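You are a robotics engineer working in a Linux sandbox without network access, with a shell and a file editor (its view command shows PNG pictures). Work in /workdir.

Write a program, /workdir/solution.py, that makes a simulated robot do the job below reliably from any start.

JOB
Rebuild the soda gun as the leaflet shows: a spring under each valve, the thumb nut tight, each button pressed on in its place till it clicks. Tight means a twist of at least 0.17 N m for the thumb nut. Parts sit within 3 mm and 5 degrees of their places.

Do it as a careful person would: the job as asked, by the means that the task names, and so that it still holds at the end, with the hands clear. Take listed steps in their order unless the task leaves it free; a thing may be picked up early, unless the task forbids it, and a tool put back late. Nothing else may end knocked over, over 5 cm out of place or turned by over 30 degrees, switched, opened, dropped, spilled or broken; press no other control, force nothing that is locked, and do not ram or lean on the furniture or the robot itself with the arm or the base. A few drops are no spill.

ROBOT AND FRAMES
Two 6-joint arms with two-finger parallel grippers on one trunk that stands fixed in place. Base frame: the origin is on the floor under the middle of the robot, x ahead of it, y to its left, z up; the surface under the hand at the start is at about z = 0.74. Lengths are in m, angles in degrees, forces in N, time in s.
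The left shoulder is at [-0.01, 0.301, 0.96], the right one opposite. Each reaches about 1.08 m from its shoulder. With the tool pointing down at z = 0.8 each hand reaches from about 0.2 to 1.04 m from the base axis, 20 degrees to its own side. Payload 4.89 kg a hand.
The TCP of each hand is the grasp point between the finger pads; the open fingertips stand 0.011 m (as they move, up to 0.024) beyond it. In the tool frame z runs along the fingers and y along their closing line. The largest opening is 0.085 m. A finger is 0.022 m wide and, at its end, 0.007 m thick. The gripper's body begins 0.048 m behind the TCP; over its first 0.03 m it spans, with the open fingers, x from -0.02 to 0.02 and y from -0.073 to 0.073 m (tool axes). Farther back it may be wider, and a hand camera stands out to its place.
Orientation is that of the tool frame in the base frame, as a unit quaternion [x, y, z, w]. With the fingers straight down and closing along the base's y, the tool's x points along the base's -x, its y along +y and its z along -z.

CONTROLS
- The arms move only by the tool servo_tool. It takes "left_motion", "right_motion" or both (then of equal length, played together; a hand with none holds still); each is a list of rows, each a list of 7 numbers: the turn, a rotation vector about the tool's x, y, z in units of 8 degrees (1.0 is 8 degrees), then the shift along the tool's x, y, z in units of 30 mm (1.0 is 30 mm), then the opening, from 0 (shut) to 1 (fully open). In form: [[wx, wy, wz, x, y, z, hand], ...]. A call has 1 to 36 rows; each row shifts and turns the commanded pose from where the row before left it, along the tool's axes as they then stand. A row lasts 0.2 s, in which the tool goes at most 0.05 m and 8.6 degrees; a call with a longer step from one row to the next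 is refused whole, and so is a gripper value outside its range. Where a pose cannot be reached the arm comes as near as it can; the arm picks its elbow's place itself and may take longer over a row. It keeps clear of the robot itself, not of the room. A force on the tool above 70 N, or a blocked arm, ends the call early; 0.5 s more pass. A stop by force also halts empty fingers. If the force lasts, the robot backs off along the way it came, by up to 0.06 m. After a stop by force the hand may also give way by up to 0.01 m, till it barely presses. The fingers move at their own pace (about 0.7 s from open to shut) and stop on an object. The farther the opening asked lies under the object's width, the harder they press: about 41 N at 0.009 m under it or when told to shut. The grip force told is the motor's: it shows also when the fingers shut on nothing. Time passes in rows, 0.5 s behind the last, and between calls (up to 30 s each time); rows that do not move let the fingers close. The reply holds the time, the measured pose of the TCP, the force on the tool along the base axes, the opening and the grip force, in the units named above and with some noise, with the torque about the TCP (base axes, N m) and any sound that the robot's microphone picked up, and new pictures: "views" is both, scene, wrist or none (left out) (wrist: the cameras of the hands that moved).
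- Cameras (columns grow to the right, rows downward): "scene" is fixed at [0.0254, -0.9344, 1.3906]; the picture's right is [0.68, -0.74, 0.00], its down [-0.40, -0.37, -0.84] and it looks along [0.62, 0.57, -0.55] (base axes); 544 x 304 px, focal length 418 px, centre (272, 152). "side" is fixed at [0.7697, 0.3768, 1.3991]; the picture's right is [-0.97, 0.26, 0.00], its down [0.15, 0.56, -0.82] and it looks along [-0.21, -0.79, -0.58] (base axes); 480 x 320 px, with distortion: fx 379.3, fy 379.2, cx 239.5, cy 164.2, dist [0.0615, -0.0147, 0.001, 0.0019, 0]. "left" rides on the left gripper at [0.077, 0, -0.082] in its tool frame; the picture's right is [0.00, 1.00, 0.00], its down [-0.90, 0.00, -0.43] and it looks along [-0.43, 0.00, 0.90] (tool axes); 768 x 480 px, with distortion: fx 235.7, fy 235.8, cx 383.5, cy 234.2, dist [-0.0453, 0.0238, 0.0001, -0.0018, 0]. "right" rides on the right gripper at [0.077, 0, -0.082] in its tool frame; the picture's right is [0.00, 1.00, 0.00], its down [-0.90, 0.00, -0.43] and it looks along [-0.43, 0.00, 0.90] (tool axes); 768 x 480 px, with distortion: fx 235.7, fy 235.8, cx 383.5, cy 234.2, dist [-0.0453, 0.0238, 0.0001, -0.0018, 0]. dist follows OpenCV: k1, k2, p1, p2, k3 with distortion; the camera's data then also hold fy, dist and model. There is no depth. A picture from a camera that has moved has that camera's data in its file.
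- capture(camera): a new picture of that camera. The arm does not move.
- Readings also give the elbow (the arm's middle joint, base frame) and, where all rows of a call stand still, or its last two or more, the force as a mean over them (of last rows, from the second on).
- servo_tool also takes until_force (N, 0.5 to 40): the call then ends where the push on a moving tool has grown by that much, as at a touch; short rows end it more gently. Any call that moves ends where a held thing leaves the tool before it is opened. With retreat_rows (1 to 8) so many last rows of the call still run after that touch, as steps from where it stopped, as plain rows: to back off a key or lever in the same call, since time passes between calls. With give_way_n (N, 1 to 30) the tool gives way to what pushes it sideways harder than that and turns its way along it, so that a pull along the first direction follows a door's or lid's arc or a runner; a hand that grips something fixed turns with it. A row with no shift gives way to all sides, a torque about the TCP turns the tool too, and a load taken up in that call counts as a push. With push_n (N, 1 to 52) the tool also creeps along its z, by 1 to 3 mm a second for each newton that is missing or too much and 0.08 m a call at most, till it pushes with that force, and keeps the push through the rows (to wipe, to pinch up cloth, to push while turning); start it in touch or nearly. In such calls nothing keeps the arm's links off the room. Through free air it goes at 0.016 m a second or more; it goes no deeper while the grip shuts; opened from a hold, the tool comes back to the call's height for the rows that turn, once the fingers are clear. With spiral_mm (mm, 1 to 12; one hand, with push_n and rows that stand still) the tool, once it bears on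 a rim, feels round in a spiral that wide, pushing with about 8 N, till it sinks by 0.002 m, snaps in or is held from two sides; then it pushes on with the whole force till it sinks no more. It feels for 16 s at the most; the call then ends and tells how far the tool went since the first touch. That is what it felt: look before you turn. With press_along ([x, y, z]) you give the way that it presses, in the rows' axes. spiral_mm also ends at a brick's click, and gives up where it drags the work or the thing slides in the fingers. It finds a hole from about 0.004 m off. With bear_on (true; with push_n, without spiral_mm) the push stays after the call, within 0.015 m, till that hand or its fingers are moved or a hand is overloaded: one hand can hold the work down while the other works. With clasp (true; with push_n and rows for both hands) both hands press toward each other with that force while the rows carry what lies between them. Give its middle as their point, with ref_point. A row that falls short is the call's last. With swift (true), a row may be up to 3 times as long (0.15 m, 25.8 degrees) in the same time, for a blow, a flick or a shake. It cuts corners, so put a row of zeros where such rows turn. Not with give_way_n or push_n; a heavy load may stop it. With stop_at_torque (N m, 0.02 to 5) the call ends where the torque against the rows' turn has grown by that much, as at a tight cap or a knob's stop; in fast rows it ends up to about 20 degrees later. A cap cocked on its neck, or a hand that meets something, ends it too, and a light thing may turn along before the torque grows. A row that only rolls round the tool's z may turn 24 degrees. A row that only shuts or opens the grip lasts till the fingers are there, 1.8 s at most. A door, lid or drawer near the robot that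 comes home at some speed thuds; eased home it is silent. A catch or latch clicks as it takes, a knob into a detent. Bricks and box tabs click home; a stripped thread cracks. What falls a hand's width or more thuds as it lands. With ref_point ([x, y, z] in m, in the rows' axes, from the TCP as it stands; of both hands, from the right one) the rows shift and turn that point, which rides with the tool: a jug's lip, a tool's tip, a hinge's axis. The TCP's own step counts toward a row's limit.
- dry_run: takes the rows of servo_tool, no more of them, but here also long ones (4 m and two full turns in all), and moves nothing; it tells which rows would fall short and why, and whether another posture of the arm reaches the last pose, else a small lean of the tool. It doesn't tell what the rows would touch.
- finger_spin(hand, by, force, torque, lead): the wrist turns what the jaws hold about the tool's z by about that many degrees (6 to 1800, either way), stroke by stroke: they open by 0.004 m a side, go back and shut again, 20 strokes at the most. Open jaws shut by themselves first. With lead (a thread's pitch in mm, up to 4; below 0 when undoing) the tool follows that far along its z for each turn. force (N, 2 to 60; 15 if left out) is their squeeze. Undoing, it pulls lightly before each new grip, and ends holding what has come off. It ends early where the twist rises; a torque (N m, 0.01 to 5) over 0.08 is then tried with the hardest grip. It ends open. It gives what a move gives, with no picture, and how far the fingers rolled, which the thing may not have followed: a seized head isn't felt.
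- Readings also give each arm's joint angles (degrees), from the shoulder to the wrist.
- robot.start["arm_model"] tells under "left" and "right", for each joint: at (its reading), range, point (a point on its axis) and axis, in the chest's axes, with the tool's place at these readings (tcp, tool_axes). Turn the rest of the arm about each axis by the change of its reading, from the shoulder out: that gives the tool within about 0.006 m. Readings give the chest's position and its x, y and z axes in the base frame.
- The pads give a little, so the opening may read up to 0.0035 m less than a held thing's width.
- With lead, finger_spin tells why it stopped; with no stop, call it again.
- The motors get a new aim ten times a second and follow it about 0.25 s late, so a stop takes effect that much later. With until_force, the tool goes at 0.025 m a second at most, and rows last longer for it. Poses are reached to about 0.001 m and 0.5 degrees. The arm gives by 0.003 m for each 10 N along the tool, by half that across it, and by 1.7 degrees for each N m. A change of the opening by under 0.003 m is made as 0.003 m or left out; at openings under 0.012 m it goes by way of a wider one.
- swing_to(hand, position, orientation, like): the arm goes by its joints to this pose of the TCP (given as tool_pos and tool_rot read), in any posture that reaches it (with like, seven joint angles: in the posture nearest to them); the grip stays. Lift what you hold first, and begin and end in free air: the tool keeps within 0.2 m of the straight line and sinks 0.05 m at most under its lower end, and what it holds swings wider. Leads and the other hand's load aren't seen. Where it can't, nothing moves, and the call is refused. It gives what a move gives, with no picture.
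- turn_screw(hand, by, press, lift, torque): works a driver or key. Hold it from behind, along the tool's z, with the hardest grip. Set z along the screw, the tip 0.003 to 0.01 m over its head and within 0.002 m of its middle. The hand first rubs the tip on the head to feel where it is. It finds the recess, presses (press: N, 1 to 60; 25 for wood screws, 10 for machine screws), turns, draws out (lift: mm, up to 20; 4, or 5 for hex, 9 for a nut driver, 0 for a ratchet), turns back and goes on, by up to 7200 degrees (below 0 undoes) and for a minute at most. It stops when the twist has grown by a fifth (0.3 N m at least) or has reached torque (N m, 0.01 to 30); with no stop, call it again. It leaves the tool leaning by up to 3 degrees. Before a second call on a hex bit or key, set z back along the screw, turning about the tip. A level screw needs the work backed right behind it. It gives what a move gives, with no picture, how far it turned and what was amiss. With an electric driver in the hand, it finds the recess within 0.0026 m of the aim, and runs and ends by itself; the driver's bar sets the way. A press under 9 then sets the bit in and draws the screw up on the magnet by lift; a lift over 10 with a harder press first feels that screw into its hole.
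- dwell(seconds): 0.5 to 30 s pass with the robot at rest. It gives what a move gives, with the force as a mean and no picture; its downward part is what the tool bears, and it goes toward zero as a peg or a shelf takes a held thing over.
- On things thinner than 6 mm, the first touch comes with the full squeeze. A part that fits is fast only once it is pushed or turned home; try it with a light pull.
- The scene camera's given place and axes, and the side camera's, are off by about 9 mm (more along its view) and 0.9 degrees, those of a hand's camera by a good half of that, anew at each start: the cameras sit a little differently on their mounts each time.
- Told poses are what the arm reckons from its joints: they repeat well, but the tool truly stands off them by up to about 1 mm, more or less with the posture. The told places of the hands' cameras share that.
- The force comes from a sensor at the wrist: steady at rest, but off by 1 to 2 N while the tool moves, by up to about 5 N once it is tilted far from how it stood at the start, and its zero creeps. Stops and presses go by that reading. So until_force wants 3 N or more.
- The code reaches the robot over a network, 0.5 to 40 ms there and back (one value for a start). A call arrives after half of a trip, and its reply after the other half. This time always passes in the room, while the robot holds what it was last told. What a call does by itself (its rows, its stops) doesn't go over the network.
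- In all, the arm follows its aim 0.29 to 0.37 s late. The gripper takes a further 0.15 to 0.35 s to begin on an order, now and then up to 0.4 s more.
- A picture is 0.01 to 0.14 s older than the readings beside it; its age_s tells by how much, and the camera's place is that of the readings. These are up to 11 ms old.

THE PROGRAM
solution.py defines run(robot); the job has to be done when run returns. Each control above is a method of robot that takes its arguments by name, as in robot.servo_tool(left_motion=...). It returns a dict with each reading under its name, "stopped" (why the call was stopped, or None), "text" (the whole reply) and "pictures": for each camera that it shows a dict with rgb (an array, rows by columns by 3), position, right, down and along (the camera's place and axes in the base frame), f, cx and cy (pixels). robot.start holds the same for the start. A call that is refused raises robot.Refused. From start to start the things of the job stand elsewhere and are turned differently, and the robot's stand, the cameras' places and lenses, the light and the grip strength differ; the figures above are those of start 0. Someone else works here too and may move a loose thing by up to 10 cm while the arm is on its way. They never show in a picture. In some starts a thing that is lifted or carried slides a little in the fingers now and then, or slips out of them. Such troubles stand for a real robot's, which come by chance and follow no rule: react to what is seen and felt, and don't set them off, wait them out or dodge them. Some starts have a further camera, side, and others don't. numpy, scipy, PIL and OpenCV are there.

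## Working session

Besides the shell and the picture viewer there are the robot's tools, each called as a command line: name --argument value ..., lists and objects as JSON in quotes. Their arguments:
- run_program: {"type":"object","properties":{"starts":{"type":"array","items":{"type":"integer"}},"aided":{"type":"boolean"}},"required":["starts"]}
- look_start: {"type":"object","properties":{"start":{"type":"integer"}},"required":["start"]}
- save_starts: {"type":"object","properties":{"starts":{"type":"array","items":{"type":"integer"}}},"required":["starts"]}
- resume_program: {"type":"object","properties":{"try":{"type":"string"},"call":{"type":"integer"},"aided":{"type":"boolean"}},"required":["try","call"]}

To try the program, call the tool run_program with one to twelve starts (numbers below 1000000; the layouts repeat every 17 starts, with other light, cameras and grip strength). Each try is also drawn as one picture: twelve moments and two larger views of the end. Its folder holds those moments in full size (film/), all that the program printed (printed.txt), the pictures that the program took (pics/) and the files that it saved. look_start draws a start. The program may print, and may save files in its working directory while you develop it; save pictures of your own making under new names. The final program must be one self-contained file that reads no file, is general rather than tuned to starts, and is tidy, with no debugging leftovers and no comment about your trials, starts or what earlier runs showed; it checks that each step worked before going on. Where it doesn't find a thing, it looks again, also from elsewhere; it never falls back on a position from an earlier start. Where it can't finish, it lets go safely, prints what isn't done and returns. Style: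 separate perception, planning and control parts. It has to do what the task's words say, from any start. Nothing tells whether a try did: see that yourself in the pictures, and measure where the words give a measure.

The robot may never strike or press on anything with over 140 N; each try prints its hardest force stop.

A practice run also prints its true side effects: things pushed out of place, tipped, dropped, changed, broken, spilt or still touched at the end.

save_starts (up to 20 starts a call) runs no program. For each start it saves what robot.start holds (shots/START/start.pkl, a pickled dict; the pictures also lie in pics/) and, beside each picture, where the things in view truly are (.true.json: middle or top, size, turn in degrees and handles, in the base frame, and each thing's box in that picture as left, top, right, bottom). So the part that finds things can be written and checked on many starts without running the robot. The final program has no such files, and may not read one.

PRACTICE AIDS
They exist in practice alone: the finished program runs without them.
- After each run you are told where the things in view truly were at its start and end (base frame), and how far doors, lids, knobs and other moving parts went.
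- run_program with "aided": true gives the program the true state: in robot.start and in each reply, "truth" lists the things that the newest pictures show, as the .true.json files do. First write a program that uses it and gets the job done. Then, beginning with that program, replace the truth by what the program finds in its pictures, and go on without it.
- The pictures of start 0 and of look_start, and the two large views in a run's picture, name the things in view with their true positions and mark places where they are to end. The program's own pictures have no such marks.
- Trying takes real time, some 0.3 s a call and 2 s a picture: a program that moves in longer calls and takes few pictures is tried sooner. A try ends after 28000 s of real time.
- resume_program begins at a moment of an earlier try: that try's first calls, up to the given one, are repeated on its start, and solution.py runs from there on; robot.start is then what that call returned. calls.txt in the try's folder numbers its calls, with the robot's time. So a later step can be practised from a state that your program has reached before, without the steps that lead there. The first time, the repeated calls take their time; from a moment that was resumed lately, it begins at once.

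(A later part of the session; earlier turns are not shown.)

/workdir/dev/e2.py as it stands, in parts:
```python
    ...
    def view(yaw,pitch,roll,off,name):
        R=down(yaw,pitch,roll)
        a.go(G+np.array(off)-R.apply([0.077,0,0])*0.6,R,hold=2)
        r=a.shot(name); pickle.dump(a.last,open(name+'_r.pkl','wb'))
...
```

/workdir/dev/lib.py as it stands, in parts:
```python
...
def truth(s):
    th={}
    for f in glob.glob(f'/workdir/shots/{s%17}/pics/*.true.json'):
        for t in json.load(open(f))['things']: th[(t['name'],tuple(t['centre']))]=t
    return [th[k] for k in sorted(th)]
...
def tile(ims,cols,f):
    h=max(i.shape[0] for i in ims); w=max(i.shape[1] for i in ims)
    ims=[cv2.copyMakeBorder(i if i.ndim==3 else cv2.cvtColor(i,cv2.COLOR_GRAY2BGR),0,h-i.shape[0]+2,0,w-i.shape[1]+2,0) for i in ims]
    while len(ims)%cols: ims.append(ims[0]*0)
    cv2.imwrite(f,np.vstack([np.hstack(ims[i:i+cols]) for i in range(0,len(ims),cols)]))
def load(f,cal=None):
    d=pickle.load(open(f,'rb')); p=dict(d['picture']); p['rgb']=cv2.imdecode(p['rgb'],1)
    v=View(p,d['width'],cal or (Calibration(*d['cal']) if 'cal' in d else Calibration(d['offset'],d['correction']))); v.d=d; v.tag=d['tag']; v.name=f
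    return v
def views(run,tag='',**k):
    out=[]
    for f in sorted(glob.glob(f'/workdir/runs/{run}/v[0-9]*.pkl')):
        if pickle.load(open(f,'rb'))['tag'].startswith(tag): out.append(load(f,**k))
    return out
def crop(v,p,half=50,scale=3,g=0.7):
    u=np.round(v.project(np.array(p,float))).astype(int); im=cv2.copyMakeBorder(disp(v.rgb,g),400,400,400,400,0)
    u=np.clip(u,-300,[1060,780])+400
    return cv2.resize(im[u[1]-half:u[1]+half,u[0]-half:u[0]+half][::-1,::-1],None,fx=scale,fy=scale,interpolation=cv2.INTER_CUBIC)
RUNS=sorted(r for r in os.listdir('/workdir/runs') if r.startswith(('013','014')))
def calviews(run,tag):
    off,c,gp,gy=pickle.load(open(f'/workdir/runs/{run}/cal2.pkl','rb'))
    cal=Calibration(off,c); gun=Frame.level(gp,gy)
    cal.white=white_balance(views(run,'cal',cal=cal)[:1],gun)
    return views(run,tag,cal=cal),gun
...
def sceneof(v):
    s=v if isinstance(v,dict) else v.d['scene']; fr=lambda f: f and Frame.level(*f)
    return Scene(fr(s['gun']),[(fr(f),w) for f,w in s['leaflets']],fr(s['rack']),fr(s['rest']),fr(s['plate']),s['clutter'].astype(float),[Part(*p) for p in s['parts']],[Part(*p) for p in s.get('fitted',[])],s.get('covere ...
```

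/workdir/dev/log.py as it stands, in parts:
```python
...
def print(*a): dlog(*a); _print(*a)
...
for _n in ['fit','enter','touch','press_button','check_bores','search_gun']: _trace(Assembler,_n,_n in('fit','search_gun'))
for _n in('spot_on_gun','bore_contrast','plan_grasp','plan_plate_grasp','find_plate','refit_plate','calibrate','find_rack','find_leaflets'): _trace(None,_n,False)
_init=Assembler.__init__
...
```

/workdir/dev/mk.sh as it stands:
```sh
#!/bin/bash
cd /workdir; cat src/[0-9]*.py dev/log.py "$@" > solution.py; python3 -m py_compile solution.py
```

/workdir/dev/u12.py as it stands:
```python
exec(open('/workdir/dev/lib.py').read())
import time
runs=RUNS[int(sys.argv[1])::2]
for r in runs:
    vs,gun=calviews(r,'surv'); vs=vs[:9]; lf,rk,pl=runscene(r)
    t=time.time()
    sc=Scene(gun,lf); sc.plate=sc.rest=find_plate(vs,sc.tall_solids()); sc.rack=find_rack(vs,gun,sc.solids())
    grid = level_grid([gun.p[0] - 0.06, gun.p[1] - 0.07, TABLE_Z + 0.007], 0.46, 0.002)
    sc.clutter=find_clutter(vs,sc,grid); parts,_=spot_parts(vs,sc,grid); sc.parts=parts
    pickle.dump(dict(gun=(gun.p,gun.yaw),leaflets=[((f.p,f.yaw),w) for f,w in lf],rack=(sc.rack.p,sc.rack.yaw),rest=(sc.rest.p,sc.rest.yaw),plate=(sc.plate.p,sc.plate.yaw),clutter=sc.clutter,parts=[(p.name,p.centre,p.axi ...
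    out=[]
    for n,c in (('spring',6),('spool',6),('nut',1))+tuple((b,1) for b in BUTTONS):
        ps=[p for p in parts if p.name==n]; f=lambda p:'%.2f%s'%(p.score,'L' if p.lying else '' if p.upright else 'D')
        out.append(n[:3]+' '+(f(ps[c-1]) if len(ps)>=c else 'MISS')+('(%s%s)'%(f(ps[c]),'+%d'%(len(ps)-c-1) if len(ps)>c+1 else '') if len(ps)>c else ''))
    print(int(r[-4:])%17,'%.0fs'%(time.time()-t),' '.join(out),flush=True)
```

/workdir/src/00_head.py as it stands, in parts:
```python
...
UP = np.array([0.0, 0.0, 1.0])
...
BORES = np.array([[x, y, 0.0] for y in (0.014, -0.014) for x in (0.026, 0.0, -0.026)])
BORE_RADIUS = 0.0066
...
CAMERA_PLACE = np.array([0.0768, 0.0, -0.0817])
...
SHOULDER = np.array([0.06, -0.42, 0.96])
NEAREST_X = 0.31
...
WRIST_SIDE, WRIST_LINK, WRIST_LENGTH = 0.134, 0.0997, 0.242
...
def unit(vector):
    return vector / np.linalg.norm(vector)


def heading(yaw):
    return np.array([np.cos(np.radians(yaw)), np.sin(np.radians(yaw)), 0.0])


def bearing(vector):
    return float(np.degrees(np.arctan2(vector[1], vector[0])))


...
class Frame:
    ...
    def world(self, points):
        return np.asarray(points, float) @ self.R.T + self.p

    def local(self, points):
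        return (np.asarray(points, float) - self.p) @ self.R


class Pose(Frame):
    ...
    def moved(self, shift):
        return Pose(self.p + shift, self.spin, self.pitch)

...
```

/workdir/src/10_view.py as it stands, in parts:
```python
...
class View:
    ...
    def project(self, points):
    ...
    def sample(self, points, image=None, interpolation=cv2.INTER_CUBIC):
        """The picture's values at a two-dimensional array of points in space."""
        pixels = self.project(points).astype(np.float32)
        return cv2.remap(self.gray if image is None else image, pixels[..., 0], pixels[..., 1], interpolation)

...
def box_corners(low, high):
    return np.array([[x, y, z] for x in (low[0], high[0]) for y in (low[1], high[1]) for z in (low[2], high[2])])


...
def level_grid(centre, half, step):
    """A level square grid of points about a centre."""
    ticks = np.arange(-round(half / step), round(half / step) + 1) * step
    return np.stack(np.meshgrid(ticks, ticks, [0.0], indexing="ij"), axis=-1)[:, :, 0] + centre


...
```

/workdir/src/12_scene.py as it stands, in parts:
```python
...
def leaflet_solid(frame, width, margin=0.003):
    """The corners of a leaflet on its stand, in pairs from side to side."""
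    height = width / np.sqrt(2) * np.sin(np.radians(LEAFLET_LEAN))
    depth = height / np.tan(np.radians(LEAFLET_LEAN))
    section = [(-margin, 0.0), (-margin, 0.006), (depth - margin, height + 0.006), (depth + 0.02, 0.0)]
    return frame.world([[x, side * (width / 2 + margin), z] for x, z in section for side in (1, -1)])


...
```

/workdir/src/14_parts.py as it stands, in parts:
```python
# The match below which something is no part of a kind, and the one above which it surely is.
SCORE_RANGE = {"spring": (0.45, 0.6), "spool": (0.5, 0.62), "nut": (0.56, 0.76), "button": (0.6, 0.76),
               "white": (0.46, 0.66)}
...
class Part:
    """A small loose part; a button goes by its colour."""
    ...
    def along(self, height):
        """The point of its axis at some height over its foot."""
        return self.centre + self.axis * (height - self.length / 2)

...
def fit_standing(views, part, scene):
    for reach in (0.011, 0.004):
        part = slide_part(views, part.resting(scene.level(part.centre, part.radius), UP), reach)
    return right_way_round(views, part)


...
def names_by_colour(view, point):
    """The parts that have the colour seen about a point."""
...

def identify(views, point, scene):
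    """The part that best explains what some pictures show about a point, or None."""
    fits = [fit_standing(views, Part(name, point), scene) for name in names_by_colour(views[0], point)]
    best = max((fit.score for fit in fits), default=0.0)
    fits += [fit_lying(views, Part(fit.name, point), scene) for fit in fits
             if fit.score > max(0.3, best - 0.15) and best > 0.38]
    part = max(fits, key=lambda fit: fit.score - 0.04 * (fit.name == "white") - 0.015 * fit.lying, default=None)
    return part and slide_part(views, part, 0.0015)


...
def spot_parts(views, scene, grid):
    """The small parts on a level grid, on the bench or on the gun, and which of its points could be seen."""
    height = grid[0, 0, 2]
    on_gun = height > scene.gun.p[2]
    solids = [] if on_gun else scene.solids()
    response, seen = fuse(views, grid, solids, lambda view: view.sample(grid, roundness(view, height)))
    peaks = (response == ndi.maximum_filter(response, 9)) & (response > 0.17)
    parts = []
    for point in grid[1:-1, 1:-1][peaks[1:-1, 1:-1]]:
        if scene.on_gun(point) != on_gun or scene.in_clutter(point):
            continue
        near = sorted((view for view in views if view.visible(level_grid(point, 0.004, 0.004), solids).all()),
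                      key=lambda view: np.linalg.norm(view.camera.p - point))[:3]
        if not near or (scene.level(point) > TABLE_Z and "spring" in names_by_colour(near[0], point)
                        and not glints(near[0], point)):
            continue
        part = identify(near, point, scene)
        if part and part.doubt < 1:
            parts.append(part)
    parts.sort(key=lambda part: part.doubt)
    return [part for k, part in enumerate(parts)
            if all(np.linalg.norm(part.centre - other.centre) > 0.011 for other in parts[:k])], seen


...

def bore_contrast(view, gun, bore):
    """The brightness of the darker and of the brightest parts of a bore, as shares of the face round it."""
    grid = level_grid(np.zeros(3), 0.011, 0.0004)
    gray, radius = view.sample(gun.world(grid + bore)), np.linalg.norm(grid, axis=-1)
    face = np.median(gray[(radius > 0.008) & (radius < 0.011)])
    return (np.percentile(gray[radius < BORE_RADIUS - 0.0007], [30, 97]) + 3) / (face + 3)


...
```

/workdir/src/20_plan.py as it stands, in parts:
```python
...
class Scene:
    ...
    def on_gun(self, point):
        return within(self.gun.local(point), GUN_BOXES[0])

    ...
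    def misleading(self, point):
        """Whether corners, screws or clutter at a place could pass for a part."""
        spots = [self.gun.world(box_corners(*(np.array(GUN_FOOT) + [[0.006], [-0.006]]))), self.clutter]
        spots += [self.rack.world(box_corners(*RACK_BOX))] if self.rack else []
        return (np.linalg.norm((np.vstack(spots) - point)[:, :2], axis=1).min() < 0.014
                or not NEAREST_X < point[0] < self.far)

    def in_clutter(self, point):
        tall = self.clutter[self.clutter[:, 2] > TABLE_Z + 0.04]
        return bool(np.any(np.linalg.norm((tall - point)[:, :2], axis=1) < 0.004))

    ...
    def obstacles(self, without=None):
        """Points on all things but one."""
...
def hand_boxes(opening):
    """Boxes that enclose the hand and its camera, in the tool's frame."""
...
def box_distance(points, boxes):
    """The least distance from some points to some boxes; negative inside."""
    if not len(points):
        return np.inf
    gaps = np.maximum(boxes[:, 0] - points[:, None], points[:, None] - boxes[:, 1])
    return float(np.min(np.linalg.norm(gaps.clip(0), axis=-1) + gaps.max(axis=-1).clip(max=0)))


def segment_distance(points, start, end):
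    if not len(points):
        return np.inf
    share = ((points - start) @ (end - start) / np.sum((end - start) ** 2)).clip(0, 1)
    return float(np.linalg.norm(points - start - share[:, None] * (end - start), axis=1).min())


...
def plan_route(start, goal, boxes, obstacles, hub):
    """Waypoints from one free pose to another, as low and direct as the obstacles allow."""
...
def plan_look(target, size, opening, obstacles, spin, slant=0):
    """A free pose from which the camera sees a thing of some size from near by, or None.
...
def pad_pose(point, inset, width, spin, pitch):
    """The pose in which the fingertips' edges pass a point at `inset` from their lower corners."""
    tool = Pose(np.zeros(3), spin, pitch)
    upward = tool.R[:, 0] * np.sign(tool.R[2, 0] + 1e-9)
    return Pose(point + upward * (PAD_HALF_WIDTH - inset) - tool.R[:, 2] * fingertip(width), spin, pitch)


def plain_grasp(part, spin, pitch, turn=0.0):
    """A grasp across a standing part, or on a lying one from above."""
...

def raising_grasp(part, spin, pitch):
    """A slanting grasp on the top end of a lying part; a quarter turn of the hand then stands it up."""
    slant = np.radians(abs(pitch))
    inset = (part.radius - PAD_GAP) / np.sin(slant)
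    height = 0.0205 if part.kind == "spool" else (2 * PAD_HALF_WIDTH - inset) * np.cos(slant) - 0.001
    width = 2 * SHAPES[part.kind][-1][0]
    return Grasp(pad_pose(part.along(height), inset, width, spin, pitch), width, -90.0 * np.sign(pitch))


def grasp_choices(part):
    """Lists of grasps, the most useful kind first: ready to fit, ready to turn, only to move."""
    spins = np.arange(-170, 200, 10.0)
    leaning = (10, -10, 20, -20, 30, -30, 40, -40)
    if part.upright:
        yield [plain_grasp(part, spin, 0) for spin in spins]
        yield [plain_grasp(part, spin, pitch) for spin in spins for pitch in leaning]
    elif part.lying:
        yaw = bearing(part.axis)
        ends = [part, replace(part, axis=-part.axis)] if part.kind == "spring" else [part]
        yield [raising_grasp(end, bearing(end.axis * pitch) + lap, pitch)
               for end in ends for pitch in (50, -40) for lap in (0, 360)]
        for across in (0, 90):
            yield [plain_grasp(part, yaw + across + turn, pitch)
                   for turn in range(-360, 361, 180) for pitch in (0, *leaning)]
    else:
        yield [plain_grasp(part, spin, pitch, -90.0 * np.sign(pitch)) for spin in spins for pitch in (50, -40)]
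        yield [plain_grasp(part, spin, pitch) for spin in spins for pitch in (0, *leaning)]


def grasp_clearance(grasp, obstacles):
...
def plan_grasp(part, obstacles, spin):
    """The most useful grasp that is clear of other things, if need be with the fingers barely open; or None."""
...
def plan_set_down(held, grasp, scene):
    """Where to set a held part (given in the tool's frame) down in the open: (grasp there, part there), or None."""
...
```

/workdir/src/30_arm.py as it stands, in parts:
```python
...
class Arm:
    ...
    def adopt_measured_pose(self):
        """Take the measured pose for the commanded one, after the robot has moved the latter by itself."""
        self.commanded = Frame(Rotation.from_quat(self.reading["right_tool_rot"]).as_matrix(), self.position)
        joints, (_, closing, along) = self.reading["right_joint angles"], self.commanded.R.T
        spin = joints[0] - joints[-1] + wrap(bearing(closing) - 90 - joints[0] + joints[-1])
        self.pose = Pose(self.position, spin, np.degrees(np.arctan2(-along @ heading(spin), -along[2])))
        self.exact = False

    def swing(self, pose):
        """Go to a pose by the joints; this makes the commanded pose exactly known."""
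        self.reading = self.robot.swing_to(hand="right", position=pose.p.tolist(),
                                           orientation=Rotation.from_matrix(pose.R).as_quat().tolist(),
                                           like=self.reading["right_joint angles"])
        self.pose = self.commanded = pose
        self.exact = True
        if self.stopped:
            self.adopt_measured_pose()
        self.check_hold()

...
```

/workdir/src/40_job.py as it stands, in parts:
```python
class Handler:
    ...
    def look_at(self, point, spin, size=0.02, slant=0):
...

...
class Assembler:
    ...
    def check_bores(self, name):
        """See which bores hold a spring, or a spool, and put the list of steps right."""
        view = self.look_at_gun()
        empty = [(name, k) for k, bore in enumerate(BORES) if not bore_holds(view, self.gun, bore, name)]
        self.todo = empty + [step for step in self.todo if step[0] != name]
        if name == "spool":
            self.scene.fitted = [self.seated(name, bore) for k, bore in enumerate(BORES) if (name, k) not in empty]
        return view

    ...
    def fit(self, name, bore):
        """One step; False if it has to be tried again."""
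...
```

```bash
cd /workdir; python3 - <<'E'
import re
def sub(f,a,b):
    s=open(f).read(); assert s.count(a)==1,(f,a,s.count(a)); open(f,'w').write(s.replace(a,b))
f='src/14_parts.py'
sub(f,'''def identify(views, point, scene):
    """The part that best explains what some pictures show about a point, or None."""
    fits = [fit_standing(views, Part(name, point), scene) for name in names_by_colour(views[0], point)]
''','''def wiriness(view, point):
    """How much more fine detail there is within a spring's width about a point than farther out."""
    scale = view.scale(point)
    blur, half = max(1.0, 0.0006 * scale), int(0.018 * scale) + 6
    patch = cv2.getRectSubPix(view.gray, (2 * half + 1,) * 2, view.project(point).tolist())
    detail = np.abs(ndi.gaussian_laplace(np.log(patch.clip(0) + 30), blur)) * blur ** 2
    radius = np.hypot(*np.mgrid[-half:half + 1, -half:half + 1]) / scale
    return np.percentile(detail[radius < 0.0063], 60) - np.median(detail[(radius > 0.012) & (radius < 0.018)])


def identify(views, point, scene):
    """The part that best explains what some pictures show about a point, or None."""
    fits = [fit_standing(views, Part(name, point), scene) for name in names_by_colour(views[0], point)]
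''')
sub(f,'''    part = max(fits, key=lambda fit: fit.score - 0.04''','''    fits = [fit for fit in fits
            if fit.name != "spring" or np.median([wiriness(view, fit.centre) for view in views]) > 0.028]
    part = max(fits, key=lambda fit: fit.score - 0.04''')
sub(f,'''if scene.on_gun(point) != on_gun or scene.in_clutter(point):''','''if scene.on_gun(point) != on_gun or scene.in_clutter(point) or not NEAREST_X < point[0] < scene.far:''')
s=open(f).read(); i=s.index('def bore_contrast')
open(f,'w').write(s[:i]+'''def bore_signs(view, gun, bore):
    """The brightness of thin bright lines in a bore, and that of its darker parts, as shares of the face round it."""
    grid = level_grid(np.zeros(3), 0.011, 0.0004)
    gray, radius = ndi.gaussian_filter(view.sample(gun.world(grid + bore)), 0.7), np.linalg.norm(grid, axis=-1)
    lines = ndi.white_tophat(gray, footprint=np.hypot(*np.mgrid[-4:5, -4:5]) < 4.3)
    inside, face = radius < BORE_RADIUS - 0.0007, np.median(gray[(radius > 0.008) & (radius < 0.011)])
    return np.percentile(lines[inside], 97) / face, np.percentile(gray[inside], 30) / face


def bore_holds(view, gun, bore, name):
    """Whether a picture from above shows a glinting spring, or a pale spool, in a bore."""
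    lines, darker = bore_signs(view, gun, bore)
    return lines > 0.22 if name == "spring" else darker > 0.85
''')
sub('src/20_plan.py','''        return (np.linalg.norm((np.vstack(spots) - point)[:, :2], axis=1).min() < 0.014
                or not NEAREST_X < point[0] < self.far)''','''        return np.linalg.norm((np.vstack(spots) - point)[:, :2], axis=1).min() < 0.014''')
sub('src/40_job.py','''        empty = [(name, k) for k, bore in enumerate(BORES) if not bore_holds(view, self.gun, bore, name)]
''','''        empty = []
        for k, bore in enumerate(BORES):
            holds = bore_holds(view, self.gun, bore, name)
            if holds == ((name, k) in self.todo):
                holds = bore_holds(self.hands.look_at(self.gun.world(bore), self.gun.yaw), self.gun, bore, name)
            if not holds:
                empty.append((name, k))
''')
sub('src/40_job.py','''        """See which bores hold a spring, or a spool, and put the list of steps right."""''','''        """See which bores hold a spring, or a spool, with a second look at surprises, and put the steps right."""''')
sub('src/30_arm.py','''        self.reading = self.robot.swing_to(hand="right", position=pose.p.tolist(),
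                                           orientation=Rotation.from_matrix(pose.R).as_quat().tolist(),
                                           like=self.reading["right_joint angles"])
''','''        try:
            self.reading = self.robot.swing_to(hand="right", position=pose.p.tolist(),
                                               orientation=Rotation.from_matrix(pose.R).as_quat().tolist(),
                                               like=self.reading["right_joint angles"])
        except self.robot.Refused:
            return self.adopt_measured_pose()
''')
sub('dev/log.py',"'bore_contrast'","'bore_signs'")
E
dev/mk.sh; (python3 dev/u12.py 0 > /tmp/a0 &  python3 dev/u12.py 1 > /tmp/a1; wait); sort -n /tmp/a0 /tmp/a1; cat dev/u9.py | head -40
```

```text
0 32s spr 0.56 spo 0.70 nut 0.87 red 0.85 yel 0.89(0.71+2) whi 0.76(0.61L+1) ora 0.86 gre 0.86 blu 0.85
1 32s spr 0.54 spo 0.64 nut 0.86 red 0.84 yel 0.86(0.71+2) whi 0.70(0.59L+2) ora 0.89 gre 0.86 blu 0.84
2 30s spr 0.57 spo 0.70 nut 0.90 red 0.87 yel 0.89(0.71+1) whi 0.78(0.59L+1) ora 0.89 gre 0.87 blu 0.89
3 30s spr 0.52L spo 0.72 nut 0.88 red 0.86 yel 0.87(0.69+1) whi 0.77(0.59L+1) ora 0.88 gre 0.87 blu 0.88
4 30s spr 0.55 spo 0.70 nut 0.89(0.62D) red 0.91 yel 0.87(0.71+1) whi 0.70(0.59L+2) ora 0.90 gre 0.89 blu 0.88
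5 32s spr 0.58(0.55L+1) spo 0.71 nut 0.90 red 0.88 yel 0.89(0.72+1) whi 0.76(0.59L) ora 0.89 gre 0.79 blu 0.86
6 28s spr 0.53 spo 0.73 nut 0.86(0.65) red 0.85 yel 0.84(0.72) whi 0.76(0.61L+2) ora 0.84 gre 0.84 blu 0.82
7 29s spr 0.48 spo 0.69 nut 0.87 red 0.84 yel 0.90(0.74+1) whi 0.72(0.57+1) ora 0.88 gre 0.85 blu 0.88
8 31s spr 0.51(0.51L) spo 0.68 nut 0.87 red 0.87 yel 0.90(0.70+1) whi 0.72(0.57+1) ora 0.90 gre 0.87 blu 0.82
9 29s spr 0.54 spo 0.70 nut 0.88 red 0.89 yel 0.88(0.71+1) whi 0.76(0.58L+1) ora 0.89 gre 0.79 blu 0.88
10 28s spr 0.50 spo 0.71 nut 0.88 red 0.87 yel 0.85(0.72+2) whi 0.72(0.60L+3) ora 0.85 gre 0.83 blu 0.80
11 32s spr 0.56 spo 0.71 nut 0.87 red 0.87 yel 0.90(0.72+2) whi 0.75(0.60L+1) ora 0.90 gre 0.85 blu 0.90
12 26s spr 0.53 spo 0.66 nut 0.86 red 0.86 yel 0.89(0.68+1) whi 0.73(0.59+1) ora 0.86 gre 0.84 blu 0.88
13 30s spr 0.55 spo 0.70 nut 0.90 red 0.88 yel 0.87(0.73+1) whi 0.76(0.59L+2) ora 0.91 gre 0.84 blu 0.89
14 31s spr 0.53 spo 0.73 nut 0.88 red 0.86 yel 0.86(0.68+1) whi 0.74(0.59L+1) ora 0.87 gre 0.87 blu 0.88
15 32s spr 0.50 spo 0.70 nut 0.88(0.64) red 0.88 yel 0.88(0.71+1) whi 0.72(0.58L+2) ora 0.89 gre 0.84 blu 0.85
16 27s spr 0.55(0.55L) spo 0.70 nut 0.87(0.65+1) red 0.91 yel 0.88(0.74) whi 0.74(0.60L+1) ora 0.88 gre 0.86 blu 0.90
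exec(open('/workdir/dev/lib.py').read())
def socket(views, part):
    view = max(views, key=lambda view: unit(part.centre - view.camera.p) @ part.axis)
    inner, outer = (np.median(np.log(view.sample(part.circle(r, 0.0)[None]).clip(0) + 6)) for r in (0.0015, 0.0063))
    return round(float(outer - inner),2), round(float(unit(part.centre - view.camera.p) @ part.axis),2)
vs=views('017_start8','datalook')[:-1]
for k,name in ((1,'white'),(3,'yellow'),(7,'white')):
    g=vs[4*k:4*k+4]; sc=sceneof(g[0]); v=g[0]
    t=min(v.d['truth'],key=lambda t:np.linalg.norm((np.array(t['centre'])-v.camera.p)[:2])); p=np.array(t['centre'])
    ly=fit_lying(g,Part(name,p),sc); print(name,socket(g,ly),socket(g,replace(ly,axis=-ly.axis)))
for run in ('015_start3','016_start0','016_start1','017_start8'):
    out=[]
    for v in views(run,'inspect'):
        n=v.tag.split()[1]
        if n not in BUTTONS: continue
        p=np.array([float(x) for x in v.tag.split()[2:5]]); sc=sceneof(v)
        up=slide_part([v],slide_part([v],Part(n,p).resting(TABLE_Z,UP),0.008),0.002); dn=slide_part([v],replace(up,axis=-UP),0.002)
        out.append('%s %.2f/%.2f %.2f'%(n[:3],up.score,dn.score,socket([v],replace(up,axis=-UP))[0]))
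    print(run,' | '.join(out))
```

```bash
cd /workdir; sed -i 's/"spring": (0.45, 0.6)/"spring": (0.42, 0.58)/' src/14_parts.py; python3 - <<'E'
exec(open('/workdir/dev/lib.py').read())
r=[r for r in RUNS if int(r[-4:])%17==6][0]; print(r)
sc=sceneof(pickle.load(open(f'runs/{r}/scene2.pkl','rb')))
print(sc.gun.p,sc.gun.yaw,[(f.p,f.yaw,w) for f,w in sc.leaflets], sc.far)
for p in sc.parts: 
    if p.centre[0]>0.9: print(p)
print([t for t in truth(6) if t['name']=='valve spool'])
vs,gun=calviews(r,'surv')
p=np.array([1.037,-0.044,0.746])
vs=sorted(vs,key=lambda v:np.linalg.norm(v.camera.p-p))
import glob
a=cv2.imread(glob.glob('shots/6/pics/*scene.png')[0]); 
tile([crop(vs[0],p,120,2),crop(vs[1],p,120,2),a],3,'pics/a.png')
E
ls shots/6/pics; ls shots
```

```text
014_start1026
[ 0.8401 -0.2182  0.825 ] -89.9870090140396 [(array([ 0.9588, -0.3102,  0.74  ]), -1.0, np.float64(0.4243819111034233)), (array([1.0011, 0.3271, 0.74  ]), 0.0, np.float64(0.43457))] 1.1301147472377195
Part(name='spool', centre=array([ 0.9319, -0.3009,  0.754 ]), axis=array([0., 0., 1.]), score=0.7660780478299526)
Part(name='spool', centre=array([ 0.9658, -0.0517,  0.754 ]), axis=array([0., 0., 1.]), score=0.7508351489106543)
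Part(name='spool', centre=array([ 1.0367, -0.0437,  0.754 ]), axis=array([0., 0., 1.]), score=0.7428236863937188)
Part(name='spring', centre=array([ 0.922 , -0.0466,  0.748 ]), axis=array([0., 0., 1.]), score=0.5522115735882462)
Part(name='spring', centre=array([ 0.9015, -0.1358,  0.748 ]), axis=array([0., 0., 1.]), score=0.526242078966271)
[{'name': 'valve spool', 'centre': [0.644, -0.379, 0.754], 'size': [0.012, 0.012, 0.028], 'yaw': 68.0, 'tilt': 0, 'foot_top_z': [0.74, 0.768], 'box': [175, 245, 189, 255]}, {'name': 'valve spool', 'centre': [0.769, -0.014, 0.754], 'size': [0.012, 0.012, 0.028], 'yaw': 51.0, 'tilt': 0, 'foot_top_z': [0.74, 0.768], 'box': [350, 292, 355, 302]}, {'name': 'valve spool', 'centre': [0.846, -0.592, 0.754], 'size': [0.012, 0.012, 0.028], 'yaw': -45.0, 'tilt': 0, 'foot_top_z': [0.74, 0.768], 'box': [119, 314, 133, 325]}, {'name': 'valve spool', 'centre': [0.932, -0.302, 0.754], 'size': [0.012, 0.012, 0.028], 'yaw': 32.0, 'tilt': 0, 'foot_top_z': [0.74, 0.768]}, {'name': 'valve spool', 'centre': [0.967, -0.053, 0.754], 'size': [0.012, 0.012, 0.028], 'yaw': 2.0, 'tilt': 0, 'foot_top_z': [0.74, 0.768], 'box': [340, 348, 345, 359]}, {'name': 'valve spool', 'centre': [1.038, -0.045, 0.754], 'size': [0.012, 0.012, 0.028], 'yaw': -31.0, 'tilt': 0, 'foot_top_z': [0.74, 0.768], 'box': [345, 364, 349, 375]}]
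000_left.json
000_left.png
000_left.true.json
000_right.json
000_right.png
000_right.true.json
000_scene.json
000_scene.png
000_scene.true.json
000_side.json
000_side.png
000_side.true.json
0
1
10
11
12
13
14
15
16
17
1706
18
2
23
3
34
4
5
500004
6
7
8
9
```

View /workdir/pics/a.png

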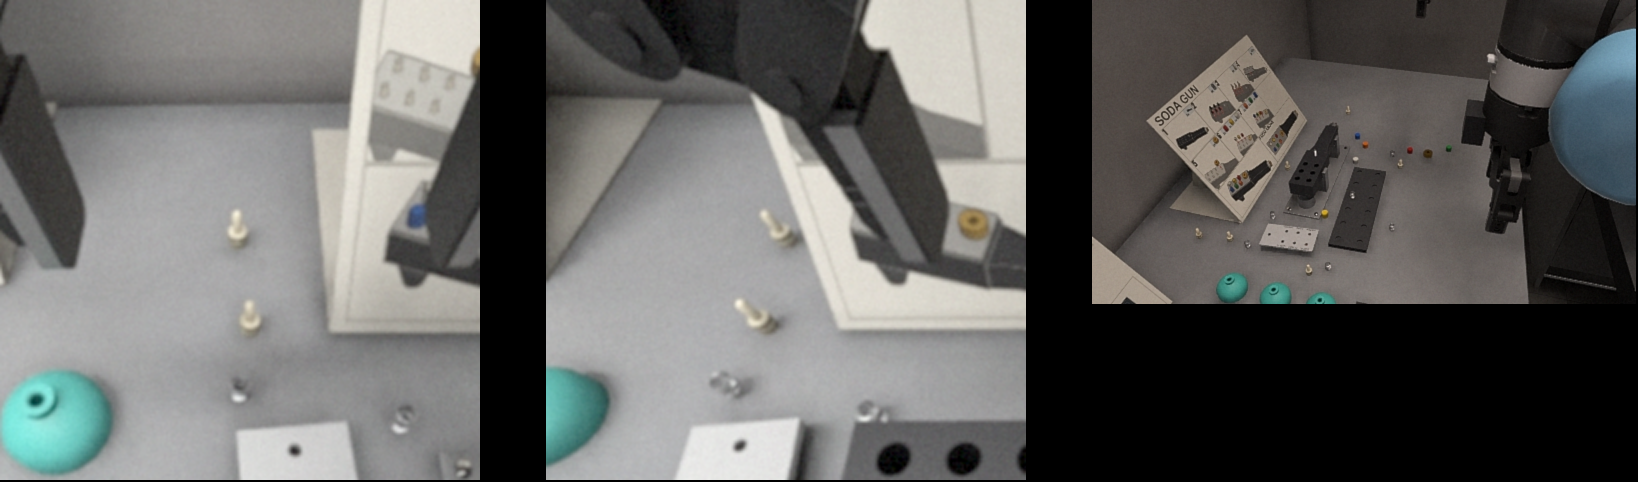

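```bash
cd /workdir; cat > dev/w5.py <<'E'
exec(open('/workdir/dev/lib.py').read())
r='014_start1026'
sc=sceneof(pickle.load(open(f'runs/{r}/scene2.pkl','rb')))
part=[p for p in sc.parts if p.centre[0]>1.0][0]; part.centre=np.array([1.038,-0.045,0.754])
sc.parts=[p for p in sc.parts if p.name not in('spring','spool')]
ob=sc.obstacles()
def stretch(pose):
    wrist = pose.p - WRIST_LENGTH * pose.R[:, 2]; span = wrist - SHOULDER; distance = np.linalg.norm(span[:2])
    turn = bearing(span) - np.degrees(np.arcsin(WRIST_SIDE / distance)); side = heading(turn + 90)
    link = unit(np.cross(pose.R[:, 2], side)); knuckle = wrist - WRIST_LINK * link; end = knuckle - WRIST_SIDE * side
    roll = np.degrees(np.arctan2(np.cross(pose.R[:, 0], link) @ pose.R[:, 2], -pose.R[:, 0] @ link))
    return np.linalg.norm(end - SHOULDER),roll,wrist,knuckle,end,link,side
for flip in (0,):
  for pitch in (35,40,45,50,55,60):
    for spin in (-30,-20,-10,0,10,20):
        g=plain_grasp(part,spin+180*flip,pitch if flip else -pitch); P=g.pose
        s,roll,w,k,e,link,side=stretch(P); B=hand_boxes(g.opening); L=P.local(ob); L=L[np.linalg.norm(L,axis=1)<0.3]
        d=[box_distance(L,B[i:i+1]) for i in range(len(B))]
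        gaps=[segment_distance(ob,*x)-0.045 for x in ([w-0.025*P.R[:,2],w],[w,k-0.025*link],[k,e-0.02*side])]
        print(pitch,spin,'str %.0f roll %.0f'%(s*1e3,roll),'hand %.0f(%d)'%(1e3*min(d),np.argmin(d)),'links',(1e3*np.array(gaps)).round(),'end',e.round(3), 'camz %.3f'%P.world(box_corners(*B[-1]))[:,2].min())
for f,w in sc.leaflets: print(leaflet_solid(f,w,0.001))
d=pickle.load(open('shots/6/start.pkl','rb')); print(d['arm_model']['right'], d['chest position'])
E
python3 dev/w5.py
```

```text
35 -30 str 861 roll 44 hand 2(12) links [148. 100.  70.] end [ 0.87  -0.128  0.937] camz 0.787
35 -20 str 844 roll 33 hand 5(8) links [149.  98.  60.] end [ 0.859 -0.149  0.93 ] camz 0.787
35 -10 str 830 roll 23 hand -0(8) links [153. 102.  55.] end [ 0.851 -0.172  0.925] camz 0.787
35 0 str 819 roll 13 hand -4(8) links [149.  87.  52.] end [ 0.847 -0.196  0.922] camz 0.787
35 10 str 811 roll 3 hand -10(8) links [140.  69.  41.] end [ 0.846 -0.221  0.921] camz 0.787
35 20 str 808 roll -6 hand -13(8) links [129.  54.  35.] end [ 0.848 -0.244  0.921] camz 0.787
40 -30 str 855 roll 43 hand -7(12) links [135.  79.  55.] end [ 0.859 -0.118  0.918] camz 0.775
40 -20 str 836 roll 32 hand 1(12) links [135.  77.  41.] end [ 0.847 -0.142  0.91 ] camz 0.775
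40 -10 str 821 roll 22 hand 0(8) links [139.  83.  35.] end [ 0.839 -0.168  0.905] camz 0.775
40 0 str 808 roll 13 hand -4(8) links [145.  77.  32.] end [ 0.834 -0.195  0.902] camz 0.775
40 10 str 800 roll 3 hand -11(8) links [126.  55.  22.] end [ 0.833 -0.223  0.901] camz 0.775
40 20 str 796 roll -6 hand -13(8) links [112.  36.  14.] end [ 0.835 -0.249  0.901] camz 0.775
45 -30 str 851 roll 42 hand -14(12) links [120.  56.  40.] end [ 0.849 -0.109  0.897] camz 0.763
45 -20 str 831 roll 31 hand -2(12) links [121.  55.  22.] end [ 0.837 -0.135  0.889] camz 0.763
45 -10 str 814 roll 21 hand 1(8) links [126.  64.  14.] end [ 0.829 -0.164  0.884] camz 0.763
45 0 str 800 roll 12 hand -4(8) links [134.  61.  11.] end [ 0.824 -0.194  0.881] camz 0.763
45 10 str 791 roll 3 hand -10(8) links [113.  46.   5.] end [ 0.822 -0.224  0.879] camz 0.763
45 20 str 787 roll -5 hand -12(8) links [96. 22. -7.] end [ 0.825 -0.254  0.88 ] camz 0.763
50 -30 str 849 roll 40 hand -17(12) links [103.  33.  29.] end [ 0.841 -0.1    0.874] camz 0.751
50 -20 str 828 roll 29 hand -4(12) links [104.  33.   4.] end [ 0.829 -0.128  0.866] camz 0.751
50 -10 str 809 roll 20 hand 5(8) links [108.  43.  -9.] end [ 0.82  -0.159  0.861] camz 0.751
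50 0 str 794 roll 11 hand -4(12) links [119.  38. -12.] end [ 0.814 -0.192  0.858] camz 0.751
50 10 str 784 roll 3 hand -9(8) links [ 98.  36. -13.] end [ 0.813 -0.225  0.857] camz 0.751
50 20 str 780 roll -5 hand -12(8) links [ 79.  13. -23.] end [ 0.816 -0.258  0.857] camz 0.751
55 -30 str 849 roll 37 hand -16(12) links [85.  8. 20.] end [ 0.835 -0.091  0.85 ] camz 0.738
55 -20 str 827 roll 27 hand -2(12) links [85.  7. -8.] end [ 0.822 -0.121  0.842] camz 0.738
55 -10 str 807 roll 18 hand 7(8) links [ 89.  22. -33.] end [ 0.813 -0.155  0.837] camz 0.738
55 0 str 791 roll 10 hand -14(12) links [102.  16. -35.] end [ 0.807 -0.19   0.835] camz 0.738
55 10 str 780 roll 3 hand -14(12) links [ 83.  14. -37.] end [ 0.805 -0.226  0.833] camz 0.738
55 20 str 775 roll -5 hand -13(8) links [ 60.   8. -36.] end [ 0.808 -0.261  0.834] camz 0.738
60 -30 str 853 roll 34 hand -15(12) links [ 66. -21.  -5.] end [ 0.831 -0.082  0.824] camz 0.726
60 -20 str 830 roll 24 hand -0(12) links [ 66. -16.  -5.] end [ 0.818 -0.114  0.817] camz 0.726
60 -10 str 808 roll 16 hand 8(12) links [ 70.   4. -41.] end [ 0.808 -0.15   0.813] camz 0.726
60 0 str 791 roll 9 hand -17(12) links [ 85.  -4. -42.] end [ 0.802 -0.188  0.81 ] camz 0.726
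60 10 str 779 roll 2 hand -16(12) links [ 68.  -9. -45.] end [ 0.8   -0.227  0.809] camz 0.726
60 20 str 774 roll -4 hand -16(12) links [ 42.  -7. -45.] end [ 0.803 -0.264  0.81 ] camz 0.726
[[ 0.9615 -0.097   0.74  ]
 [ 0.9541 -0.5233  0.74  ]
 [ 0.9615 -0.097   0.746 ]
 [ 0.9541 -0.5233  0.746 ]
 [ 1.1249 -0.0999  0.9977]
 [ 1.1175 -0.5262  0.9977]
 [ 1.1459 -0.1002  0.74  ]
 [ 1.1385 -0.5266  0.74  ]]
[[1.0001 0.5454 0.74  ]
 [1.0001 0.1088 0.74  ]
 [1.0001 0.5454 0.746 ]
 [1.0001 0.1088 0.746 ]
 [1.1675 0.5454 1.0037]
 [1.1675 0.1088 1.0037]
 [1.1885 0.5454 0.74  ]
 [1.1885 0.1088 0.74  ]]
{'at': [-20.01, 8.93, 0.0, 81.03, 89.91, 89.98, -20.01], 'range': [[-170.0, 170.0], [-95.0, 112.0], [0.0, 0.0], [2.0, 164.0], [-66.0, 273.0], [-170.0, 170.0], [-175.0, 175.0]], 'point': [[0.06, -0.42, 0.0], [0.1072, -0.2903, 0.0], [0.1072, -0.2903, 0.0], [0.1244, -0.436, 0.4198], [0.4927, -0.5702, 0.4201], [0.5362, -0.4508, 0.4201], [0.6301, -0.485, 0.32]], 'axis': [[0.0, 0.0, 1.0], [0.3422, 0.9396, 0.0], [0.0, 0.0, 0.0], [0.3422, 0.9396, 0.0], [-0.3422, -0.9396, 0.0], [-0.9396, 0.3422, 0.001], [-0.0008, 0.0007, -1.0]], 'slides': [False, False, False, False, False, False, False], 'tcp': [0.63, -0.4849, 0.178], 'tool_axes': [[-1.0, 0.0001, 0.0008], [0.0001, 1.0, 0.0007], [-0.0008, 0.0007, -1.0]]} [-0.0001, -0.0, 0.9601]
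```

```bash
cd /workdir; cat > dev/ed.py <<'E'
def sub(f,a,b):
    f='/workdir/'+f; s=open(f).read(); assert s.count(a)==1,(f,a,s.count(a)); open(f,'w').write(s.replace(a,b))
E
python3 - <<'E'
exec(open('/workdir/dev/ed.py').read())
f='src/20_plan.py'
sub(f,'''def raising_grasp(part, spin, pitch):''','''def outstretched_grasp(part, spin, pitch):
    """A strongly leaning grasp on a standing part; a spool's stem is taken with the pads' far corners."""
    grasp = plain_grasp(part, spin, pitch)
    if part.kind == "spool":
        grasp.pose = pad_pose(part.along(0.0215), 0.015, grasp.width, spin, pitch)
    return grasp


def raising_grasp(part, spin, pitch):''')
sub(f,'''        yield [plain_grasp(part, spin, pitch) for spin in spins for pitch in leaning]
''','''        yield [plain_grasp(part, spin, pitch) for spin in spins for pitch in leaning]
        yield [outstretched_grasp(part, spin + nudge, sign * pitch)
               for spin in spins for nudge in (0, 5) for pitch in (36, 39, 42, 45, 48) for sign in (1, -1)]
''')
E
cat > dev/w6.py <<'E'
exec(open('/workdir/dev/lib.py').read())
import time
r='014_start1026'
sc=sceneof(pickle.load(open(f'runs/{r}/scene2.pkl','rb')))
part=[p for p in sc.parts if p.centre[0]>1.0][0]; part.centre=np.array([1.038,-0.045,0.754])
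sc.parts=[p for p in sc.parts if p.name not in('spring','spool')]
for fitted in (0,1):
    sc.fitted=[Part('spool',sc.gun.world(b)+UP*0.002,score=1) for b in BORES[:5]] if fitted else []
    ob=sc.obstacles(); t=time.time()
    g=plan_grasp(part,ob,sc.gun.yaw); print(g and (g.pose.p,g.pose.spin,g.pose.pitch,g.slack,grasp_clearance(g,ob)),time.time()-t)
    lk=plan_look(part.centre,0.02,0.024,ob,-90); print(lk.p,lk.spin,lk.pitch,lk.world(CAMERA_PLACE)-part.centre)
    print([(p.p,p.spin,p.pitch) for p in plan_route(lk,g.hover,hand_boxes(g.opening),ob,sc.gun.p-[0.17,0,0])])
    held=replace(part, centre=g.pose.local(part.centre), axis=part.axis @ g.pose.R)
    th,pp=plan_set_down(held,g,sc); print(th.pose.p,th.pose.spin,pp)
    print([(p.p,p.spin,p.pitch) for p in plan_route(g.hover,th.pose.moved(UP*0.03),hand_boxes(g.opening),ob,sc.gun.p-[0.17,0,0])])
E
python3 dev/w6.py
```

```text
(array([ 1.0185, -0.0416,  0.7757]), -10.0, -45.0, 0.012, 0.006203348337212937) 0.9991519451141357
[ 1.0268 -0.045   0.8436] 0.0 -40.0 [-0.1226  0.      0.1028]
[(array([ 0.999 , -0.0381,  0.8075]), -10.0, -45.0)]
[ 0.5604 -0.2165  0.7757] -5.0 Part(name='spool', centre=array([ 0.5801, -0.2182,  0.754 ]), axis=array([-0., -0.,  1.]), score=0.7428236863937188)
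[(array([ 0.999 , -0.0381,  0.835 ]), -10.0, -45.0), (array([ 0.5604, -0.2165,  0.835 ]), -5.0, -45.0), (array([ 0.5604, -0.2165,  0.8057]), -5.0, -45.0)]
(array([ 1.0185, -0.0416,  0.7757]), -10.0, -45.0, 0.012, 0.0021953853671384665) 0.9853739738464355
[ 1.0268 -0.045   0.8436] 0.0 -40.0 [-0.1226  0.      0.1028]
[(array([ 0.999 , -0.0381,  0.8075]), -10.0, -45.0)]
[ 0.5604 -0.2165  0.7757] -5.0 Part(name='spool', centre=array([ 0.5801, -0.2182,  0.754 ]), axis=array([-0., -0.,  1.]), score=0.7428236863937188)
[(array([ 0.999 , -0.0381,  0.835 ]), -10.0, -45.0), (array([ 0.5604, -0.2165,  0.835 ]), -5.0, -45.0), (array([ 0.5604, -0.2165,  0.8057]), -5.0, -45.0)]
```

```bash
cd /workdir; dev/mk.sh; cat > dev/sum.sh <<'E'
#!/bin/bash
# compact digest of a run log
f=/workdir/runs/$1/log.txt
grep -v '^  #[0-9]* \(servo\|swing\|look\|finge\)' $f | grep -v '^> \(enter  -> True\|fit .* -> True\|pick .* -> True\|plan_grasp .* p0 w.*turn0\|find_\|refit\|check_b\)' | sed 's/(\., /(/; s/  */ /g' | cut -c1-${2:-170}
grep 'stopped' $f | grep -v 'touch\|until' | cut -c1-250 | head -10
E
chmod +x dev/sum.sh
```

```text
(no output)
```

run_program --starts '[6]' --aided true

```text
start 6: the program ran to its end; ended at 1511 s after 722 calls; force stops 0; side effects: none; picture: runs/019_start6/film.png
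truly, at the start (base frame, m): valve spring middle [0.626, -0.167, 0.748], turned 143.0 degrees; valve spool middle [0.967, -0.053, 0.754], turned 2.0 degrees; valve spring middle [0.903, -0.138, 0.748], turned 38.0 degrees; valve spool middle [1.038, -0.045, 0.754], turned -31.0 degrees; valve spring middle [0.735, -0.035, 0.748], turned 88.0 degrees; valve spool middle [0.932, -0.302, 0.754], turned 32.0 degrees; valve spring middle [0.922, -0.047, 0.748], turned -48.0 degrees; valve spool middle [0.769, -0.014, 0.754], turned 51.0 degrees; valve spring middle [0.738, -0.237, 0.756], turned -43.0 degrees; valve spool middle [0.644, -0.379, 0.754], turned 68.0 degrees; valve spring middle [0.673, -0.423, 0.748], turned 112.0 degrees; valve spool middle [0.846, -0.592, 0.754], turned -45.0 degrees; button plate middle [0.836, -0.079, 0.756], turned 5.0 degrees; thumb nut middle [0.578, -0.443, 0.748], turned -136.0 degrees; white push button middle [0.764, -0.372, 0.747], turned -22.0 degrees; yellow push button middle [0.786, -0.17, 0.747], turned -15.0 degrees
truly, at the end (base frame, m): valve spring middle [0.854, -0.219, 0.805], turned 128.0 degrees; valve spool middle [0.826, -0.22, 0.827], turned 3.0 degrees; valve spring middle [0.826, -0.219, 0.805], turned 35.0 degrees; valve spool middle [1.057, -0.057, 0.746], turned 85.0 degrees; valve spring middle [0.826, -0.246, 0.805], turned 108.0 degrees; valve spool middle [0.826, -0.246, 0.827], turned 2.0 degrees; valve spring middle [0.825, -0.194, 0.805], turned -38.0 degrees; valve spool middle [0.854, -0.193, 0.827], turned 51.0 degrees; valve spring middle [0.853, -0.194, 0.805], turned -49.0 degrees; valve spool middle [0.854, -0.245, 0.827], turned 68.0 degrees; valve spring middle [0.854, -0.245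, 0.805], turned 93.0 degrees; valve spool middle [0.854, -0.22, 0.827], turned -45.0 degrees; button plate middle [0.836, -0.079, 0.756], turned 5.0 degrees; thumb nut middle [0.578, -0.443, 0.748], turned -136.0 degrees; white push button middle [0.764, -0.372, 0.747], turned -22.0 degrees; yellow push button middle [0.786, -0.17, 0.747], turned -15.0 degrees
Stopped: no spool was found that can be taken. Not done: spool 6, plate, nut, red button, yellow button, white button, orange button, green button, blue button.
```

```bash
cd /workdir; dev/sum.sh 019_start6 | head -70; grep -n 'spool\[ *1.0' runs/019_start6/log.txt | head -3
```

```text
> calibrate -> ([-0.0022 0.0092 -0.0054 -0.0049 -0.0003 -0.0123], [ 0.8394 -0.219 0.825 ] y-89.9, 0.1126) 1.7s
> survey (.) -> None 31.2s
> inspect (spring[ 0.6712 -0.4223 0.748 ] 0.58) -> spring[ 0.6716 -0.424 0.748 ] 0.65 2.1s
> inspect (spring[ 0.625 -0.1673 0.748 ] 0.60) -> spring[ 0.6245 -0.1672 0.748 ] 0.68 1.0s
> inspect (spring[ 0.7375 -0.2375 0.756 ] 0.66) -> spring[ 0.737 -0.2372 0.756 ] 0.77 0.8s
> inspect (spring[ 0.7339 -0.0346 0.748 ] 0.62) -> spring[ 0.7341 -0.0351 0.748 ] 0.66 1.1s
> inspect (spring[ 0.9021 -0.1369 0.748 ] 0.56) -> spring[ 0.903 -0.1377 0.748 ] 0.71 2.5s
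> inspect (spring[ 0.9183 -0.1013 0.748 ] 0.59) -> spring[ 0.9181 -0.101 0.748 ] 0.58 4.9s
> plan_grasp -> Grasp([ 0.9155 -0.1 0.771 ] s-20 p-10 w0.012 turn0) 0.4s
> put_away (.) -> None 0.1s
> inspect (spring[ 0.5794 -0.219 0.748 ] 0.58) -> spring[ 0.5791 -0.2191 0.748 ] 0.56 3.4s
> bore_signs -> (0.8656308, 0.27301496) 0.0s
> bore_signs -> (0.8157292, 0.3215085) 0.0s
> bore_signs -> (0.5292875, 0.25639245) 0.0s
> bore_signs -> (0.9841695, 0.18632549) 0.0s
> bore_signs -> (1.0371372, 0.16663642) 0.0s
> bore_signs -> (0.6418658, 0.2282905) 0.0s
> inspect (spool[ 0.6425 -0.3797 0.754 ] 0.72) -> spool[ 0.6423 -0.3787 0.754 ] 0.72 1.1s
> inspect (spool[ 0.8454 -0.5912 0.754 ] 0.69) -> spool[ 0.8454 -0.5923 0.754 ] 0.75 1.0s
> inspect (spool[ 0.7673 -0.0141 0.754 ] 0.74) -> spool[ 0.7679 -0.014 0.754 ] 0.75 1.0s
> inspect (spool[ 0.9309 -0.3014 0.754 ] 0.76) -> spool[ 0.9312 -0.3023 0.754 ] 0.76 1.0s
> inspect (spool[ 0.9652 -0.0531 0.754 ] 0.72) -> spool[ 0.9661 -0.0527 0.754 ] 0.69 1.6s
> plan_grasp -> Grasp([ 0.961 -0.0508 0.7806] s-20 p-20 w0.006 turn0) 0.1s
> put_away (.) -> None 0.2s
> inspect (spool[ 0.5794 -0.219 0.754 ] 0.69) -> spool[ 0.5794 -0.2191 0.754 ] 0.67 4.3s
> inspect (spool[ 1.0354 -0.044 0.754 ] 0.80) -> spool[ 1.0372 -0.0452 0.754 ] 0.66 1.2s
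> plan_grasp -> Grasp([ 1.0177 -0.0417 0.7757] s-10 p-45 w0.006 turn0) 1.0s
EXC pick Setback the held thing has left the fingers
EXC fit Setback the held thing has left the fingers
> survey (.) -> None 31.6s
> inspect (spool[ 1.0564 -0.0557 0.746 ] axis[ 0.99 -0.1 0. ] 0.76) -> spool[ 1.057 -0.0564 0.746 ] axis[ 1. -0.05 0. ] 0.69 4.3s
> plan_grasp -> None 0.0s
> pick (spool[ 1.057 -0.0564 0.746 ] axis[ 1. -0.05 0. ] 0.69) -> None 0.1s
> plan_grasp -> None 0.0s
> make_room (spool[ 1.057 -0.0564 0.746 ] axis[ 1. -0.05 0. ] 0.69) -> False 0.0s
> inspect (spool[ 1.057 -0.0564 0.746 ] axis[ 1. -0.05 0. ] 0.69) -> spool[ 1.057 -0.0562 0.746 ] axis[ 1. -0.05 0. ] 0.66 4.3s
> plan_grasp -> None 0.0s
> pick (spool[ 1.057 -0.0562 0.746 ] axis[ 1. -0.05 0. ] 0.66) -> None 0.1s
> plan_grasp -> None 0.0s
> make_room (spool[ 1.057 -0.0562 0.746 ] axis[ 1. -0.05 0. ] 0.66) -> False 0.1s
> survey (.) -> None 28.0s
> survey (.) -> None 15.5s
EXC inspect Setback no place to look from
EXC inspect Setback no place to look from
EXC inspect Setback no place to look from
> survey (.) -> None 29.3s
> inspect (spool[ 0.3222 -0.4786 0.746 ] axis[-1. -0.05 0. ] 0.57) -> None 3.3s
> inspect (spool[ 1.0564 -0.0557 0.746 ] axis[ 0.99 -0.1 0. ] 0.76) -> spool[ 1.057 -0.0562 0.746 ] axis[ 1. -0.05 0. ] 0.68 5.0s
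> plan_grasp -> None 0.0s
> pick (spool[ 1.057 -0.0562 0.746 ] axis[ 1. -0.05 0. ] 0.68) -> None 0.1s
> plan_grasp -> None 0.0s
> make_room (spool[ 1.057 -0.0562 0.746 ] axis[ 1. -0.05 0. ] 0.68) -> False 0.1s
> survey (.) -> None 28.1s
> survey (.) -> None 12.8s
> survey (.) -> None 32.4s
> inspect (spool[ 0.3225 -0.4787 0.746 ] axis[-1. -0.05 0. ] 0.56) -> None 4.7s
> inspect (spool[ 0.3279 -0.5528 0.754 ] 0.53) -> None 3.1s
> inspect (spool[ 0.317 -0.6629 0.746 ] axis[0.99 0.1 0. ] 0.52) -> None 3.6s
> inspect (spool[ 0.3267 -0.6994 0.754 ] 0.51) -> None 3.7s
> inspect (spool[ 0.3287 -0.7731 0.746 ] axis[0.17 0.98 0. ] 0.52) -> None 3.1s
> inspect (spool[ 1.0564 -0.0557 0.746 ] axis[ 0.99 -0.1 0. ] 0.75) -> spool[ 1.0569 -0.0564 0.746 ] axis[ 1. -0.05 0. ] 0.67 6.5s
> plan_grasp -> None 0.1s
> pick (spool[ 1.0569 -0.0564 0.746 ] axis[ 1. -0.05 0. ] 0.67) -> None 0.1s
> plan_grasp -> None 0.1s
> make_room (spool[ 1.0569 -0.0564 0.746 ] axis[ 1. -0.05 0. ] 0.67) -> False 0.1s
> survey (.) -> None 27.3s
> survey (.) -> None 14.4s
> survey (.) -> None 34.4s
EXC inspect Setback no free way
> inspect (spool[ 1.0565 -0.0559 0.746 ] axis[ 0.99 -0.1 0. ] 0.76) -> spool[ 1.0567 -0.0562 0.746 ] axis[ 1. -0.05 0. ] 0.67 5.5s
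287:> inspect (., spool[ 1.0354 -0.044   0.754 ] 0.80) -> spool[ 1.0372 -0.0452  0.754 ] 0.66 1.2s
340:> inspect (., spool[ 1.0564 -0.0557  0.746 ] axis[ 0.99 -0.1   0.  ] 0.76) -> spool[ 1.057  -0.0564  0.746 ] axis[ 1.   -0.05  0.  ] 0.69 4.3s
342:> pick (., spool[ 1.057  -0.0564  0.746 ] axis[ 1.   -0.05  0.  ] 0.69) -> None 0.1s
```

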